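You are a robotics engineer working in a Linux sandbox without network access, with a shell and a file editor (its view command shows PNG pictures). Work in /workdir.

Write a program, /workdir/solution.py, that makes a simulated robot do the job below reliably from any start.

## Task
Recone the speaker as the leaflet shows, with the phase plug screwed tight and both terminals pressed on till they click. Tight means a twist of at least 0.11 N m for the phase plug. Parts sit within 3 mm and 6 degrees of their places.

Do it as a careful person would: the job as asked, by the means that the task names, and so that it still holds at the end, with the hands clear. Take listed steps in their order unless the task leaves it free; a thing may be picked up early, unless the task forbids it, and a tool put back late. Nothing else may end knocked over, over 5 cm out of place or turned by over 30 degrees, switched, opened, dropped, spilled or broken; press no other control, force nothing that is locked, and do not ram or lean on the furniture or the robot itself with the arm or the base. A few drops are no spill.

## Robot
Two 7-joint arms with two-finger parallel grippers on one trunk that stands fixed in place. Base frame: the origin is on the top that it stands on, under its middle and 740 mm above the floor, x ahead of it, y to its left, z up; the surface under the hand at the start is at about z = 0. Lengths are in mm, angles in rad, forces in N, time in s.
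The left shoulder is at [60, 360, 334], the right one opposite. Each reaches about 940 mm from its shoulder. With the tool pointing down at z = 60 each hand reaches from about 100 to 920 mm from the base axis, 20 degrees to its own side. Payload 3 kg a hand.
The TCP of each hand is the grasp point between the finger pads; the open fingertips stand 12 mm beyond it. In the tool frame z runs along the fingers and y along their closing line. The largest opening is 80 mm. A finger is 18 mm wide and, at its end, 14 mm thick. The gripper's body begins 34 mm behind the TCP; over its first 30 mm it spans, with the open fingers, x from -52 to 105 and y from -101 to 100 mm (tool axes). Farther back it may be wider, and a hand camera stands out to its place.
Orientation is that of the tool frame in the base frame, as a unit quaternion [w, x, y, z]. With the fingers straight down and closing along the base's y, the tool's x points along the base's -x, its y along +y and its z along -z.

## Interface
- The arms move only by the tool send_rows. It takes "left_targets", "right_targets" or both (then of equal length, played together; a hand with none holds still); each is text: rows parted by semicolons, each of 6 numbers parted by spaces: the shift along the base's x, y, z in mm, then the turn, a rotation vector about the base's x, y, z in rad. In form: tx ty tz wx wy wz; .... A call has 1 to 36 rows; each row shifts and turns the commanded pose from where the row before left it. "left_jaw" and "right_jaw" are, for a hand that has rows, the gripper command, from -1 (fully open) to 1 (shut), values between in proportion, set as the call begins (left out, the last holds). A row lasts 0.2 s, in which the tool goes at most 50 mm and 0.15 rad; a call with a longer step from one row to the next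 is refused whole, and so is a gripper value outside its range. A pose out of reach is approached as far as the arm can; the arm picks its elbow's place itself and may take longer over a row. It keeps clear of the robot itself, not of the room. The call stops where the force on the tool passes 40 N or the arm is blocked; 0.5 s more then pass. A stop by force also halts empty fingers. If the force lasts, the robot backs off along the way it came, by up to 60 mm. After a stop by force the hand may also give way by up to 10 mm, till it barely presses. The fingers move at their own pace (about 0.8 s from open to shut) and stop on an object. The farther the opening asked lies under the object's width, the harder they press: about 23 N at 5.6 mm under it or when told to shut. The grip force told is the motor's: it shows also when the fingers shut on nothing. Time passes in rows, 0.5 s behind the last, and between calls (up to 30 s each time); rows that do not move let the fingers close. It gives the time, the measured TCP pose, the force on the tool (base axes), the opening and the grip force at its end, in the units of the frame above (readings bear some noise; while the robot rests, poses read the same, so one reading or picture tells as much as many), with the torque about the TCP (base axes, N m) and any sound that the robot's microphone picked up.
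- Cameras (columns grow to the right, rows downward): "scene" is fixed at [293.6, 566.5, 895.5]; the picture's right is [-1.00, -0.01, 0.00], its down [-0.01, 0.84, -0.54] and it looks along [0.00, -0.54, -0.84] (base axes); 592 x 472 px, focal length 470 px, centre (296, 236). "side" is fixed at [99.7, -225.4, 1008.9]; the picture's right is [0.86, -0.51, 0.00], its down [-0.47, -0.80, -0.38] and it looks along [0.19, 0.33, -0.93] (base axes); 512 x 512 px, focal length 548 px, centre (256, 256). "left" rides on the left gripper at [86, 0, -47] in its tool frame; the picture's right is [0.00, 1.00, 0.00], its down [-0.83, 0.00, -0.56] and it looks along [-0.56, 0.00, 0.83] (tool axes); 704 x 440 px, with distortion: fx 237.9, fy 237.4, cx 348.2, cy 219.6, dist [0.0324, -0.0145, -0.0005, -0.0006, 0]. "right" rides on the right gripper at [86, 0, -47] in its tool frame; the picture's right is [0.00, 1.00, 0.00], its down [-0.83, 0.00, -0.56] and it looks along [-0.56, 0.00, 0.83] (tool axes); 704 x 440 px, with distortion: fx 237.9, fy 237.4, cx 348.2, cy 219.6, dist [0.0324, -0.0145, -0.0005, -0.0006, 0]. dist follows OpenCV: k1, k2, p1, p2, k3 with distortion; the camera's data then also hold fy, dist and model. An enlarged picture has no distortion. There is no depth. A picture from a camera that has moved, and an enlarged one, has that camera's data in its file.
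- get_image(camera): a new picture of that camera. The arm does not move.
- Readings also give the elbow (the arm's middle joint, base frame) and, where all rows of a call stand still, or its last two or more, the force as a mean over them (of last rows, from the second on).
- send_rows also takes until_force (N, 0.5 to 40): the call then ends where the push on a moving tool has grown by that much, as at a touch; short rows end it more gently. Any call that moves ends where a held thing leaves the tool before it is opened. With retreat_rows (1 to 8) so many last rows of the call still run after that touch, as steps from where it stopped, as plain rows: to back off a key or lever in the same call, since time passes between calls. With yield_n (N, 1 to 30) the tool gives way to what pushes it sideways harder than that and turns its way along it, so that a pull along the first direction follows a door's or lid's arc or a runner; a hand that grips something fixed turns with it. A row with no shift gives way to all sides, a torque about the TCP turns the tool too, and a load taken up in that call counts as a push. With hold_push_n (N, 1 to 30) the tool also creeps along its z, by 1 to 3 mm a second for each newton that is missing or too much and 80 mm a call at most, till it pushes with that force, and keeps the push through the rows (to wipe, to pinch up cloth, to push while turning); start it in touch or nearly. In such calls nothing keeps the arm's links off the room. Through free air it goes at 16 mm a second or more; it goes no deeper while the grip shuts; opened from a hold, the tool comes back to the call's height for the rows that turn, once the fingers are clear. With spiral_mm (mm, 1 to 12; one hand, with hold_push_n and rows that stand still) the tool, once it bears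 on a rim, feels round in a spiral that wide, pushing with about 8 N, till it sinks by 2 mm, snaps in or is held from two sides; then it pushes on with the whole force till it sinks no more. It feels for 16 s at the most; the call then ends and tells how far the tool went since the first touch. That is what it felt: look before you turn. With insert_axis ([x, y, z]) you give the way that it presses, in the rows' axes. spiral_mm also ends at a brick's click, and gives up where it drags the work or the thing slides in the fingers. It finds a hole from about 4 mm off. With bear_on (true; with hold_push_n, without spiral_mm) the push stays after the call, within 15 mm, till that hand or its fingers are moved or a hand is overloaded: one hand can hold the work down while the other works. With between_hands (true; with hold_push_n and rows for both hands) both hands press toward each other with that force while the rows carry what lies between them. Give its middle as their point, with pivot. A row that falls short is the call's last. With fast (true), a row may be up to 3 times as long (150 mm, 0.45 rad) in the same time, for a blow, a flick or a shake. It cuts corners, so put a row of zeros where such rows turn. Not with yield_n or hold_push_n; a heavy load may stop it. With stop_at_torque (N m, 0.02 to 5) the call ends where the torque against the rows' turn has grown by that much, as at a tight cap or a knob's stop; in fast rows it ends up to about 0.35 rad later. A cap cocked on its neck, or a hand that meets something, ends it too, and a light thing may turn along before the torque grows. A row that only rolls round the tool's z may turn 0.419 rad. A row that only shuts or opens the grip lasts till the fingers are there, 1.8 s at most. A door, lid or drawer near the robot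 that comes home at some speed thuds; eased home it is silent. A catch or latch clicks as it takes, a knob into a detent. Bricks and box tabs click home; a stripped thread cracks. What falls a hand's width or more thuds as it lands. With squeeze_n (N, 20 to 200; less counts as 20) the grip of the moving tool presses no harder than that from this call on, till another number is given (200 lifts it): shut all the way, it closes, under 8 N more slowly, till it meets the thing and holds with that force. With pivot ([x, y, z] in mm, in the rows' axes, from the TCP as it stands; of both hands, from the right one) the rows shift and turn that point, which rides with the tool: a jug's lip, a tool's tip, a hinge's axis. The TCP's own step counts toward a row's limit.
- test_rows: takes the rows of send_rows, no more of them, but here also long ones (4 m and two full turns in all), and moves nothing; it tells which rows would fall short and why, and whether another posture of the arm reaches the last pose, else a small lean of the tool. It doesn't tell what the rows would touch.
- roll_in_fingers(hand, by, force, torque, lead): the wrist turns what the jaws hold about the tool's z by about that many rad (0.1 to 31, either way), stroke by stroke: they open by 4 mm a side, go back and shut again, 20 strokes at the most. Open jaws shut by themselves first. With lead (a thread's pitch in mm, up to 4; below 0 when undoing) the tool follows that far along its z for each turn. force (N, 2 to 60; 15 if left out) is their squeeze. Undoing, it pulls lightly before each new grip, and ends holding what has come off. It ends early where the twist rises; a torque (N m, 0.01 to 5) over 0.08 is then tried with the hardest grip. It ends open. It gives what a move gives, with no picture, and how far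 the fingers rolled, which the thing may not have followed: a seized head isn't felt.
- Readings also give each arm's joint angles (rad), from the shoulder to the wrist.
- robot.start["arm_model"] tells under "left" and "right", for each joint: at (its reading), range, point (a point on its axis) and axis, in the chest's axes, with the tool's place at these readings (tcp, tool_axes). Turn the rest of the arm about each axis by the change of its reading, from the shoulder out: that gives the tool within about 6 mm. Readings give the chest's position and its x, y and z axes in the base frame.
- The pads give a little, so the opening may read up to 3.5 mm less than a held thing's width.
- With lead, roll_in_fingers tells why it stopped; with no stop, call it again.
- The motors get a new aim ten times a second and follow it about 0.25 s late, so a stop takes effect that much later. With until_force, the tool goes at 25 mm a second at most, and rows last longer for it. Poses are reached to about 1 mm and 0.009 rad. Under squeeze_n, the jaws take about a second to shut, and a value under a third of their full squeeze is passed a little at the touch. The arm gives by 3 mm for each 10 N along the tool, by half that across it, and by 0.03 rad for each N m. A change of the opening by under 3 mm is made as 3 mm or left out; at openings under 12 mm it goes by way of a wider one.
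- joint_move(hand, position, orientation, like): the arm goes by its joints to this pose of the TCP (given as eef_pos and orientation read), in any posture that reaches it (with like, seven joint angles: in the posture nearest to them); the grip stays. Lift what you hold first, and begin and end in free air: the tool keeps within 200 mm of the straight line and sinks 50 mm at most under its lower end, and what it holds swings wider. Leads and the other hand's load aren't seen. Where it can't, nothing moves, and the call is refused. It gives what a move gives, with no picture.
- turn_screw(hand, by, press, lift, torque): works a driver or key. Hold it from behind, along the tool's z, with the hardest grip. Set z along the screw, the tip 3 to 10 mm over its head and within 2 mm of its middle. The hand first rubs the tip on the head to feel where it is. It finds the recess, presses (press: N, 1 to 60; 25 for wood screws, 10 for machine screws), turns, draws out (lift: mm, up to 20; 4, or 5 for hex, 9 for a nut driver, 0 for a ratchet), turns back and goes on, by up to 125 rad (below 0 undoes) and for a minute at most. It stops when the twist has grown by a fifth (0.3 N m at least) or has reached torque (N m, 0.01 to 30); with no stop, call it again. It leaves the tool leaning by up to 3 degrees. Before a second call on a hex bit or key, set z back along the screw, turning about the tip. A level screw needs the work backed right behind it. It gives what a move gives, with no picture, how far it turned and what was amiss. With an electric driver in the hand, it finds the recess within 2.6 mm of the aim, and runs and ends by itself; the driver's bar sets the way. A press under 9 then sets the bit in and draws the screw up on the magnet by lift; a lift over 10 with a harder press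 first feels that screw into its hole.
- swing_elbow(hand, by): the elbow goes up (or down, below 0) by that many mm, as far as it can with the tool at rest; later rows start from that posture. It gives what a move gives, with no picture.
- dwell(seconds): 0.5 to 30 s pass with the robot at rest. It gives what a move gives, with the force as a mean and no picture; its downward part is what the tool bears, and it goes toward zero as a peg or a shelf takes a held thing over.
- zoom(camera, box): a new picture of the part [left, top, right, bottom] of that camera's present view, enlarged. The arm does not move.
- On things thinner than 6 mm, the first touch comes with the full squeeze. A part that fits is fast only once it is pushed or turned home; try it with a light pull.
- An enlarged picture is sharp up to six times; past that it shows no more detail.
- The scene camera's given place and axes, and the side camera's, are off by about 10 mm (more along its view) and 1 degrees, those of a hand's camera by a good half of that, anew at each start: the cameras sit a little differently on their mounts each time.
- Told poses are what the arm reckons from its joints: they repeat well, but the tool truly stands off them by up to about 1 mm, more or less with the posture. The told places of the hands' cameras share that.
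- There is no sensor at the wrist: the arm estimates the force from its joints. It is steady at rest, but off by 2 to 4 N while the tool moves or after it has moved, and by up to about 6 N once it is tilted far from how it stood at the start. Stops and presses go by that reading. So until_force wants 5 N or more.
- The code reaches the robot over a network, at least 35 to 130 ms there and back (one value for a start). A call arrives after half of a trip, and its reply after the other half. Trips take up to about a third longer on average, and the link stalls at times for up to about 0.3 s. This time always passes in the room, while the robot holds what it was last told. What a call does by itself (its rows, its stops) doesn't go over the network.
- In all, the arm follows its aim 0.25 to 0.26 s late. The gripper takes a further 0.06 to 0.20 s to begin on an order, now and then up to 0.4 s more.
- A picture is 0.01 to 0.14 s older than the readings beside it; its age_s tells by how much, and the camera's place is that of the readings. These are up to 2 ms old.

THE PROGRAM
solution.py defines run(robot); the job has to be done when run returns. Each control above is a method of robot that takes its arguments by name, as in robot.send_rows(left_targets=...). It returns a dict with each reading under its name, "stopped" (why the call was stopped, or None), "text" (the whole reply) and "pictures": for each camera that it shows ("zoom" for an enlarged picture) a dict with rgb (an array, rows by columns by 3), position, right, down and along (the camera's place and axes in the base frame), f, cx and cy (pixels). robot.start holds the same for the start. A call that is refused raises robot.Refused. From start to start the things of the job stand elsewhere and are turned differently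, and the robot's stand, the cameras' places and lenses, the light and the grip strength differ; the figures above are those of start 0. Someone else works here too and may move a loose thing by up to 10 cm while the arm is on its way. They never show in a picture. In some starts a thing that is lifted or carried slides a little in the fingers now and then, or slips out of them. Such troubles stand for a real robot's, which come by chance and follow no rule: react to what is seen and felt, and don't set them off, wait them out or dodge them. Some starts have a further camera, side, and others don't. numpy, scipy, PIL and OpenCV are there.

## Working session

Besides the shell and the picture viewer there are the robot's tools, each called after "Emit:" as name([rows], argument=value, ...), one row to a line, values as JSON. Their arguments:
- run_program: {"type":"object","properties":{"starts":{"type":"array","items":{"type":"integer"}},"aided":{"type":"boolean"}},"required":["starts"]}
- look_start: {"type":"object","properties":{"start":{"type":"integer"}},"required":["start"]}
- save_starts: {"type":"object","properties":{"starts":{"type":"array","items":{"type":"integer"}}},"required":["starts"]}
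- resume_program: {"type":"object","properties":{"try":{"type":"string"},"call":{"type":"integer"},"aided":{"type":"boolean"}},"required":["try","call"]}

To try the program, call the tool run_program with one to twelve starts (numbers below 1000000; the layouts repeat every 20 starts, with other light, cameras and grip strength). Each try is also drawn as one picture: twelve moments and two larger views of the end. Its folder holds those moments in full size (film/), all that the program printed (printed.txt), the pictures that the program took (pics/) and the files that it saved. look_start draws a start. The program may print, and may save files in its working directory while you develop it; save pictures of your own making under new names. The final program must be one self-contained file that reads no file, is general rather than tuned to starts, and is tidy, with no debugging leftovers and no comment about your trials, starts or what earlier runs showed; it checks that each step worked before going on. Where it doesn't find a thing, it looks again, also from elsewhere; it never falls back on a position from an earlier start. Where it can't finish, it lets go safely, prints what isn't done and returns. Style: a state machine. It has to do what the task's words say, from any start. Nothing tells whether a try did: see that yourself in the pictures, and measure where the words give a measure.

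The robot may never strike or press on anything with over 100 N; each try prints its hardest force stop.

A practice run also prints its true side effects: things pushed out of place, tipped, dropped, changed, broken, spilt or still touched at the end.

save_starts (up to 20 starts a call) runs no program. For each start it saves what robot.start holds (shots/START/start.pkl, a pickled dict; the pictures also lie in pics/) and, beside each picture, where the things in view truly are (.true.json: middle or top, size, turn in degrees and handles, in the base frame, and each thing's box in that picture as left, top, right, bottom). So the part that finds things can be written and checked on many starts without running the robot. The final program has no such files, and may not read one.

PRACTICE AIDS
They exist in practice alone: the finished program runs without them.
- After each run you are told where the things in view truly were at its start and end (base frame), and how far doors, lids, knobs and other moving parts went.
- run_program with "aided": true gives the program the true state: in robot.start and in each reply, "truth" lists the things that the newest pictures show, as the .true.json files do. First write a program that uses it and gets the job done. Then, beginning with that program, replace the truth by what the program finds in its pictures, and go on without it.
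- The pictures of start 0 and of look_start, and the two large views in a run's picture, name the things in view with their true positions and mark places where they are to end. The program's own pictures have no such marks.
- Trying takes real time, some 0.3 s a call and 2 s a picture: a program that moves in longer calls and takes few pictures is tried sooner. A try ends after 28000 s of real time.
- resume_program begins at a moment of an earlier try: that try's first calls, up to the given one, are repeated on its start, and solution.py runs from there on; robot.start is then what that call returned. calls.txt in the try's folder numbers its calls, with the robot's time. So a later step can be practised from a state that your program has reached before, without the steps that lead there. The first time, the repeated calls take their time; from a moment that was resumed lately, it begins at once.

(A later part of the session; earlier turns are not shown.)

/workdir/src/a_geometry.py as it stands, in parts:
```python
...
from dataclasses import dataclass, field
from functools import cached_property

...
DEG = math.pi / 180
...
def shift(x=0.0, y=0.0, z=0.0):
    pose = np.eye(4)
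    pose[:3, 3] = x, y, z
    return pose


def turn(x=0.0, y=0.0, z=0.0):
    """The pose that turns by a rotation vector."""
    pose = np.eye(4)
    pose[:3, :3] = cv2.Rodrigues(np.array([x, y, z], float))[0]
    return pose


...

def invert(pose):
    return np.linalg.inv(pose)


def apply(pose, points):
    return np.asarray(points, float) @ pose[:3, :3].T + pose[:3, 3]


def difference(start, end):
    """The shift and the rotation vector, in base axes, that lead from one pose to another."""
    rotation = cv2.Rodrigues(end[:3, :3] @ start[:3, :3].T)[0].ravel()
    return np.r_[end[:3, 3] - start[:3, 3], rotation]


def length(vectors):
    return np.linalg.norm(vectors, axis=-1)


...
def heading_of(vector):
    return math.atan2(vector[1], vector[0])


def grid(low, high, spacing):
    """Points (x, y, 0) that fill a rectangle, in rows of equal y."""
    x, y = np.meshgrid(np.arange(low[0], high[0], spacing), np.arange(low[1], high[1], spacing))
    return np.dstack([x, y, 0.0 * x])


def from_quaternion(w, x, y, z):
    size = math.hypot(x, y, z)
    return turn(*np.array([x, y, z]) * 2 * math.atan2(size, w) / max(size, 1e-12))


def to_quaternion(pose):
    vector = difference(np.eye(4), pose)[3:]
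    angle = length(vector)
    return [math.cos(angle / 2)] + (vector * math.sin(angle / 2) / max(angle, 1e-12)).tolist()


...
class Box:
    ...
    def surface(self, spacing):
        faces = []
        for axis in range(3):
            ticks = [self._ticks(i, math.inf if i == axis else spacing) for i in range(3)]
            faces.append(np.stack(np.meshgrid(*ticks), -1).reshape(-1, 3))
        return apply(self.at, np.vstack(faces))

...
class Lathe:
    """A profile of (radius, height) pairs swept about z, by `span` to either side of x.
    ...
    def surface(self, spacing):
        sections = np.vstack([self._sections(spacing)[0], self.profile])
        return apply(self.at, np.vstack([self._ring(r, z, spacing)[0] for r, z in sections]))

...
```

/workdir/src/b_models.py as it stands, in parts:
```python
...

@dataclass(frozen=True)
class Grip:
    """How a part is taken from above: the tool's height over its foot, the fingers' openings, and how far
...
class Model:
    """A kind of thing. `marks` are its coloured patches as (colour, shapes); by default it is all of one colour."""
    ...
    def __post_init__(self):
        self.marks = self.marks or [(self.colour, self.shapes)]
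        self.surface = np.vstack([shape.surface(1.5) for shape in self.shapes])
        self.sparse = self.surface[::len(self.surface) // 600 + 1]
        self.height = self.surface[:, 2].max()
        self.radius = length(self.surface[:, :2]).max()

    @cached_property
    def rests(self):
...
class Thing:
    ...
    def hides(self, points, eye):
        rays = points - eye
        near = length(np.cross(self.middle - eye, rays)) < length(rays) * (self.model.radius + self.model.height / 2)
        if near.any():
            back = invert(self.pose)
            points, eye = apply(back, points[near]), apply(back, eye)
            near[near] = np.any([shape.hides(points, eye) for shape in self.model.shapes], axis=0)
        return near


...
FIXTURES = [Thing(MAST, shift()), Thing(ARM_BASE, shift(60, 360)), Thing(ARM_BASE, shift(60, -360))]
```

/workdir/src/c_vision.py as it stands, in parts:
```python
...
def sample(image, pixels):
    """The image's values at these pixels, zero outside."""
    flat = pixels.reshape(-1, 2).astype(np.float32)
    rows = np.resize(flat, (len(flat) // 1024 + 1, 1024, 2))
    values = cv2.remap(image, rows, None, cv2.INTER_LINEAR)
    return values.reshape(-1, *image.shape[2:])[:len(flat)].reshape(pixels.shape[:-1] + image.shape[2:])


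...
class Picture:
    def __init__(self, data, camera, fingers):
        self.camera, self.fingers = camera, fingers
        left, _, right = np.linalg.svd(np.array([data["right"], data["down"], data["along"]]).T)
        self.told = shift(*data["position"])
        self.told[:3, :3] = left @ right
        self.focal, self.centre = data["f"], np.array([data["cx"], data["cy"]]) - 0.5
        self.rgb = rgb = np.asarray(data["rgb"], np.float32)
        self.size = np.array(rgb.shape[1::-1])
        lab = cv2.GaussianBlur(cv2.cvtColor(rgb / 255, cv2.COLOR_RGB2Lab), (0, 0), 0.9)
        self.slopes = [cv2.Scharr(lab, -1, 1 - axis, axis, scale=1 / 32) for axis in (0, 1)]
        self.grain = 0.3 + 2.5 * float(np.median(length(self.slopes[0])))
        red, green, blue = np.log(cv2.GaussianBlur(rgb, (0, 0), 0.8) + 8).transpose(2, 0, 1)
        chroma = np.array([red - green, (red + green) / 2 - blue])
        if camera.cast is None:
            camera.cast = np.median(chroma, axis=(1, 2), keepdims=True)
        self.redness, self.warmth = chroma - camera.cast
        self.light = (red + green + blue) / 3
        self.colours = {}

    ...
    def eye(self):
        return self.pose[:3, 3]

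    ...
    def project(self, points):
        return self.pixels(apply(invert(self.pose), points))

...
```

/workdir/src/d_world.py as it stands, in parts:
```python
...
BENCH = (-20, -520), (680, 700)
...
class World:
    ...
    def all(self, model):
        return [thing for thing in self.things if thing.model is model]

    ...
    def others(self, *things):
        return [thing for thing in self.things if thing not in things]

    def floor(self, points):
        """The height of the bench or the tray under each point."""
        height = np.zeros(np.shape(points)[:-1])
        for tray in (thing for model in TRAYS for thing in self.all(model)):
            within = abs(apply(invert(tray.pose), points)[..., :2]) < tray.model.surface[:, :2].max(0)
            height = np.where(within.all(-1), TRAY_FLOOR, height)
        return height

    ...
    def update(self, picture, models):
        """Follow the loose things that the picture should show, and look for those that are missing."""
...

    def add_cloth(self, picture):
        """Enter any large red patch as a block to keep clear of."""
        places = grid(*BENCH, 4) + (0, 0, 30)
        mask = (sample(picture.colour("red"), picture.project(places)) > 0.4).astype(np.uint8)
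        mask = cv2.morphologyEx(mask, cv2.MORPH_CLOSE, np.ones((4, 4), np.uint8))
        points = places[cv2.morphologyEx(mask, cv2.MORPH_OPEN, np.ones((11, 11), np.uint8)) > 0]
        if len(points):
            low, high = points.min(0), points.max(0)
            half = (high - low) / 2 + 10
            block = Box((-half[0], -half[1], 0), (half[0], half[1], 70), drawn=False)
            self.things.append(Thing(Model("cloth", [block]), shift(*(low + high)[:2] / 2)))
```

View /workdir/v/m.png

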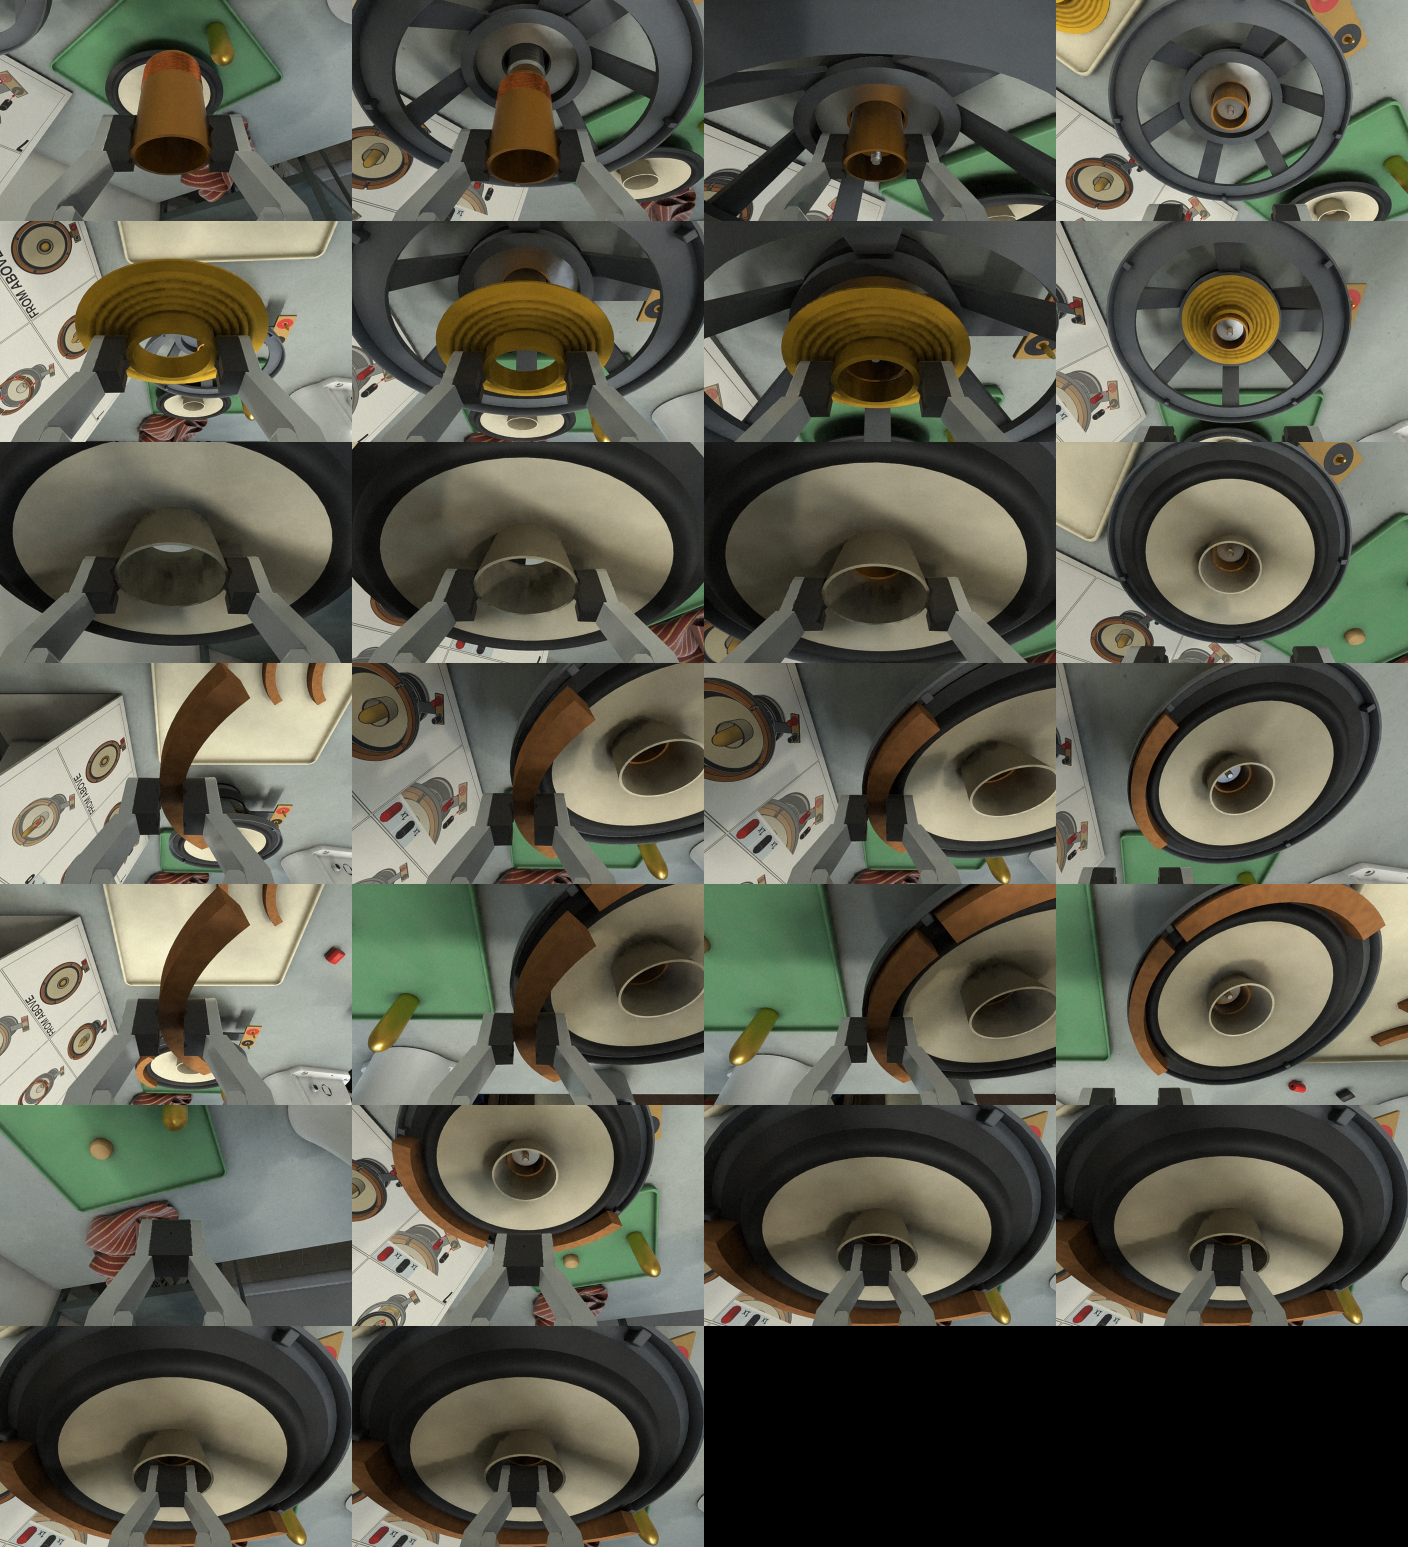

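```bash
cd /workdir && python3 - <<'E'
s=open('src/d_world.py').read()
i=s.index('    def add_cloth')
s=s[:i]+'''    def add_cloth(self, picture):
        """Enter any large reddish patch outside the trays as a block to keep clear of."""
        places = grid(*BENCH, 4) + (0, 0, 30)
        mask = (sample(picture.redness, picture.project(places)) > 0.25) & (self.floor(places) == 0)
        points = places[cv2.morphologyEx(mask.astype(np.uint8), cv2.MORPH_OPEN, np.ones((11, 11), np.uint8)) > 0]
        if len(points):
            low, high = points.min(0), points.max(0)
            half = (high - low) / 2 + 10
            block = Box((-half[0], -half[1], 0), (half[0], half[1], 70), drawn=False)
            self.things.append(Thing(Model("cloth", [block]), shift(*(low + high)[:2] / 2)))


class Relief:
    """The height of everything on the bench, as a map; the edge of the map stands for the room's walls."""
    CELL, LOW, HIGH = 1.5, np.array([-250, -515]), np.array([672, 850])

    def __init__(self, world, *without):
        heights = world.floor(grid(self.LOW, self.HIGH, self.CELL)).astype(np.float32)
        self.last = np.array(heights.shape[::-1]) - 1
        fixed = np.pad(np.zeros_like(heights)[1:-1, 1:-1], 1, constant_values=np.inf)
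        for thing in world.others(*without):
            points = apply(thing.pose, thing.model.surface)
            np.maximum.at(fixed if thing in FIXTURES else heights, self.cells(points), points[:, 2].astype(np.float32))
        self.fixed, self.heights, self.widened = self.widen(fixed, 6), heights, {}

    def cells(self, points):
        cells = np.clip(np.rint((points[..., :2] - self.LOW) / self.CELL).astype(int), 0, self.last)
        return cells[..., 1], cells[..., 0]

    def widen(self, heights, margin):
        size = 2 * round(margin / self.CELL) + 1
        return cv2.dilate(heights, cv2.getStructuringElement(cv2.MORPH_ELLIPSE, (size, size)))

    def top(self, points, margin):
        """The greatest height within the margin around each point."""
        if margin not in self.widened:
            self.widened[margin] = np.maximum(self.widen(self.heights, margin), self.fixed)
        return self.widened[margin][self.cells(points)]

    def clears(self, points, margin, gap=None):
        """Whether the points keep the margin from everything beside them, and the gap from what is under them."""
        return bool((points[:, 2] - (margin if gap is None else gap) >= self.top(points, margin)).all())
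'''
open('src/d_world.py','w').write(s)
E
cat > src/e_arm.py <<'E'


# ---------------------------------------------------------------------------------------------
# The arms
# ---------------------------------------------------------------------------------------------

FINGERTIP, PAD_HALF_WIDTH = 12.0, 9.0
HAND_BODY = np.vstack([
    Box((-18, -102, -110), (18, 102, -34)).surface(8),
    Box((-52, -16, -81), (-30, 16, -45)).surface(6),
    Box((-11.5, -13, -24), (11.5, 13, 0), shift(84.5, 0, -56.5) @ turn(y=-34 * DEG)).surface(6),
    Lathe([(0, -109), (45, -109), (48, -290), (0, -290)]).surface(14)])
BALL = np.array([ray / length(ray) for ray in np.array(list(itertools.product((-1, 0, 1), repeat=3))) if ray.any()])


def finger_boxes(narrow, wide):
    """The space, in the tool's frame, that the fingers take up between two openings."""
    return [box for side in (1, -1) for box in (
        Box((-PAD_HALF_WIDTH, side * narrow / 2, -12), (PAD_HALF_WIDTH, side * (wide / 2 + 14), FINGERTIP)),
        Box((-10, side * (narrow / 2 + 2), -36), (10, side * (wide / 2 + 26), -12)))]


@cache
def finger_points(narrow, wide):
    return np.vstack([box.surface(4) for box in finger_boxes(narrow, wide)])


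class Arm:
    """One arm: its kinematics, its moves and its camera. `readings` is shared and holds the latest reply."""

    def __init__(self, robot, side, readings, park):
        self.robot, self.side, self.readings, self.park = robot, side, readings, park
        model = readings["arm_model"][side]
        chest = shift(*readings["chest position"])
        self.zero, self.limits = np.array(model["at"]), np.array(model["range"]) + (0.08, -0.08)
        self.pivots, self.axes = apply(chest, model["point"]), np.array(model["axis"], float)
        self.axes /= length(self.axes)[:, None]
        self.tool = chest @ shift(*model["tcp"])
        self.tool[:3, :3] = np.transpose(model["tool_axes"])
        self.shoulder = self.pivots[0]
        self.aim = self.pose
        self.camera = Camera()
        self.lens = readings["pictures"][side]
        self.eye = invert(self.pose) @ camera_pose(self.lens)

    def read(self, name):
        return self.readings[f"{self.side}_{name}"]

    @property
    def pose(self):
        return shift(*self.read("eef_pos")) @ from_quaternion(*self.read("orientation"))

    @property
    def joints(self):
        return np.array(self.read("joint angles"), float)

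    def distance_to(self, point):
        return length((point - self.shoulder)[:2])

    def chain(self, joints):
        """The tool's pose, and a point and the direction of each joint's axis."""
        pose, pivots, axes = np.eye(4), [], []
        for pivot, axis, angle in zip(self.pivots, self.axes, joints - self.zero):
            pivots.append(apply(pose, pivot))
            axes.append(pose[:3, :3] @ axis)
            pose = pose @ turn(*axis * angle)
            pose[:3, 3] = pivots[-1] - pose[:3, :3] @ pivot
        return pose @ self.tool, np.array(pivots), np.array(axes)

    def solve(self, pose, joints=None):
        """Joint angles for a pose, with the elbow up and as little twisted as may be; None if out of reach."""
        if joints is None:
            sign, bearing = np.sign(self.axes[0, 2]), heading_of(pose[:3, 3] - self.shoulder)
            roll, middle = sign * (bearing - heading_of(pose[:3, 1]) + 90 * DEG), self.limits[6].mean()
            joints = np.array([sign * bearing, 0.4, 0, 2.2, 0, 1.3, middle + math.remainder(roll - middle, 2 * math.pi)])
        weights = np.array([1, 1, 0.2, 1, 1, 1, 1])
        for _ in range(25):
            tool, pivots, axes = self.chain(joints)
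            error = difference(tool, pose) / (300, 300, 300, 1, 1, 1)
            if abs(error).max() < 1e-3:
                return joints
            slopes = np.c_[np.cross(axes, tool[:3, 3] - pivots) / 300, axes].T * weights
            step = weights * (slopes.T @ np.linalg.solve(slopes @ slopes.T + 1e-3 * np.eye(6), error))
            joints = np.clip(joints + step / max(1, abs(step).max() / 0.5), *self.limits.T)
        return None

    def links(self, joints):
        """Points on the elbow, the forearm and the wrist."""
        _, pivots, axes = self.chain(joints)
        elbow, wrist = pivots[3], pivots[5]
        centres = [elbow + side * 55 * axes[3] for side in (1, -1)]
        centres += [elbow + share * (wrist - elbow) + side * 65 * axes[5] for share in (0.5, 0.75, 1) for side in (1, 0, -1)]
        return (np.array(centres)[:, None] + 58 * BALL).reshape(-1, 3)

    def call(self, control, **arguments):
        reply = getattr(self.robot, control)(**arguments)
        self.readings.update(reply)
        return reply

    def rows(self, goal, pace):
        """Equal rows that lead from the commanded pose to the goal."""
        step = difference(self.aim, goal)
        count = min(36, int(max(length(step[:3]) / pace, length(step[3:]) / 0.12)) + 1)
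        return {f"{self.side}_targets": "; ".join([" ".join(f"{value:.5f}" for value in step / count)] * count)}

    def can_move(self, goal):
        return "every row is in reach" in self.robot.test_rows(**self.rows(goal, 30))["text"]

    def move(self, goal, pace=30, **options):
        """Go straight to the goal, `pace` mm a row, and tell whether the tool got there unhindered."""
        start, way = self.aim, (goal - self.aim)[:3, 3]
        stopped = self.call("send_rows", **self.rows(goal, pace), **options)["stopped"]
        if stopped and "as much as was asked" in stopped:
            share = (self.pose - start)[:3, 3] @ way / (way @ way)
            self.aim = shift(*(share - 1) * way) @ goal
            return False
        arrived = not stopped and length((self.pose - goal)[:3, 3]) < 12
        self.aim = goal if arrived else self.pose
        return arrived

    def settle(self, goal):
        """Go to the goal in free air, and take out what the measured pose is off by."""
        self.move(goal, pace=10)
        error = difference(self.pose, goal)
        if 0.25 < length(error[:3]) + 60 * length(error[3:]) < 5:
            self.move(shift(*error[:3]) @ turned(self.aim, error[3:]))

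    def swing(self, goal, joints):
        """Go to the goal by the joints, and tell whether the tool got there."""
        try:
            reply = self.call("joint_move", hand=self.side, position=goal[:3, 3].tolist(),
                              orientation=to_quaternion(goal), like=joints.tolist())
        except self.robot.Refused:
            return False
        arrived = not reply["stopped"] and length((self.pose - goal)[:3, 3]) < 5
        self.aim = goal if arrived else self.pose
        return arrived

    def grip(self, opening):
        if abs(opening - self.read("opening")) > 2:
            self.call("send_rows", **self.rows(self.aim, 1), **{f"{self.side}_jaw": 1 - opening / 40})

    def look(self, point=None, size=None):
        """A picture that is `size` high at the point, or else of the camera's whole view."""
        frame = np.array(np.shape(self.lens["rgb"])[1::-1])
        centre = half = frame / 2
        if point is not None:
            seen = apply(invert(self.pose @ self.eye @ self.camera.mount), point)
            scale = self.lens["f"] / max(seen[2], 1)
            half = half * np.clip(size * scale / frame[1], 1 / 6, 1)
            centre = np.clip(seen[:2] * scale + (self.lens["cx"], self.lens["cy"]), half, frame - half)
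        reply = self.call("zoom", camera=self.side, box=np.r_[centre - half, centre + half].astype(int).tolist())
        opening = self.read("opening")
        fingers = Thing(Model("fingers", finger_boxes(opening - 1, opening + 3)), self.pose)
        return Picture(reply["pictures"]["zoom"], self.camera, fingers)
E
python3 - <<'E'
s=open('/workdir/src/a_geometry.py').read()
s=s.replace("from functools import cached_property","from functools import cache, cached_property")
s=s.replace('''def invert(pose):''','''def turned(pose, vector):
    """The pose turned about its own origin by a rotation vector in base axes."""
    return shift(*pose[:3, 3]) @ turn(*vector) @ shift(*-pose[:3, 3]) @ pose


def raised(pose, height):
    return shift(z=height) @ pose


def invert(pose):''')
s=s.replace('''    return np.dstack([x, y, 0.0 * x])''','''    return np.dstack([x, y, 0.0 * x])''')
open('/workdir/src/a_geometry.py','w').write(s)
s=open('/workdir/src/c_vision.py').read()
s=s.replace('''        left, _, right = np.linalg.svd(np.array([data["right"], data["down"], data["along"]]).T)
        self.told = shift(*data["position"])
        self.told[:3, :3] = left @ right
''','''        self.told = camera_pose(data)
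''')
s=s.replace('''@dataclass
class Camera''','''def camera_pose(data):
    left, _, right = np.linalg.svd(np.array([data["right"], data["down"], data["along"]]).T)
    pose = shift(*data["position"])
    pose[:3, :3] = left @ right
    return pose


@dataclass
class Camera''')
open('/workdir/src/c_vision.py','w').write(s)
s=open('/workdir/src/b_models.py').read()
s=s.replace("self.radius = length(self.surface[:, :2]).max()\n","self.radius = length(self.surface[:, :2]).max()\n        self.reach = length(self.surface - (0, 0, self.height / 2)).max()\n")
s=s.replace("length(rays) * (self.model.radius + self.model.height / 2)","length(rays) * self.model.reach")
open('/workdir/src/b_models.py','w').write(s)
E
python3 - <<'E'
import pickle
st=pickle.load(open('/workdir/shots/1/start.pkl','rb')); print(st.keys(), {k:(v if k!='rgb' else v.shape) for k,v in st['pictures']['left'].items()}, st['chest axes'])
print([ (pickle.load(open('/workdir/shots/%d/start.pkl'%s,'rb'))['chest position'],list(pickle.load(open('/workdir/shots/%d/start.pkl'%s,'rb'))['pictures'])) for s in (11,13,15)])
E
grep -h "touch\|as much" runs/01[15]_start6/printed.txt | head -3; head -c 600 runs/015_start6/calls.txt; ls runs/015_start6
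```

```text
dict_keys(['stopped', 'text', 't', 'left_eef_pos', 'left_orientation', 'left_force', 'left_wrist_torque', 'left_opening', 'left_grasp_force', 'left_joint angles', 'left_elbow', 'right_eef_pos', 'right_orientation', 'right_force', 'right_wrist_torque', 'right_opening', 'right_grasp_force', 'right_joint angles', 'right_elbow', 'chest position', 'chest axes', 'pictures', 'arm_model']) {'position': array([536.2, 274.3, 322.6]), 'right': array([1.0e-04, 1.0e+00, 1.5e-03]), 'down': array([ 0.826 , -0.0009,  0.5636]), 'along': array([ 0.5636,  0.0012, -0.826 ]), 'f': 237.9, 'cx': 348.2, 'cy': 219.6, 'fy': 237.4, 'dist': array([ 0.0324, -0.0145, -0.0005, -0.0006,  0.    ]), 'model': 'radial', 'age_s': 0.095, 'rgb': (440, 704, 3)} [[1.0, 0.0, 0.0], [0.0, 1.0, 0.0], [0.0, 0.0, 1.0]]
[([0.1, 0.1, 334.0], ['scene', 'right', 'left', 'side']), ([0.0, 0.1, 333.9], ['scene', 'right', 'left', 'side']), ([0.1, -0.1, 334.2], ['scene', 'right', 'left', 'side'])]
   ! send_rows ['stopped in row 19 (right hand): touch']
   ! send_rows ['stopped in row 11 (right hand): touch']
   ! send_rows ['stopped in row 14 (right hand): touch']
1 2.6 s send_rows
2 4.5 s send_rows
3 7.2 s send_rows
4 8.2 s send_rows
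5 8.2 s get_image
6 9.0 s send_rows
7 10.7 s send_rows
8 12.7 s send_rows
9 14.1 s send_rows
10 14.1 s zoom
11 15.7 s send_rows
12 16.6 s send_rows
13 16.7 s zoom
14 21.1 s send_rows
15 21.1 s zoom
16 23.1 s send_rows
17 24.2 s send_rows
18 24.3 s get_image
19 24.3 s zoom
20 25.9 s send_rows
21 27.1 s send_rows
22 27.1 s get_image
23 27.9 s send_rows
24 29.7 s send_rows
25 31.6 s send_rows
26 33.1 s send_rows
27 33.1 s zoom
28 34.7 s send_rows
29 35.7 s send_rows
30 35.7 s zoom
31 38.6 s send_rows
32 38.7 s zoom
33 40.5 s calls.txt
film
film.png
log.pkl
pics
printed.txt
solution.py
```

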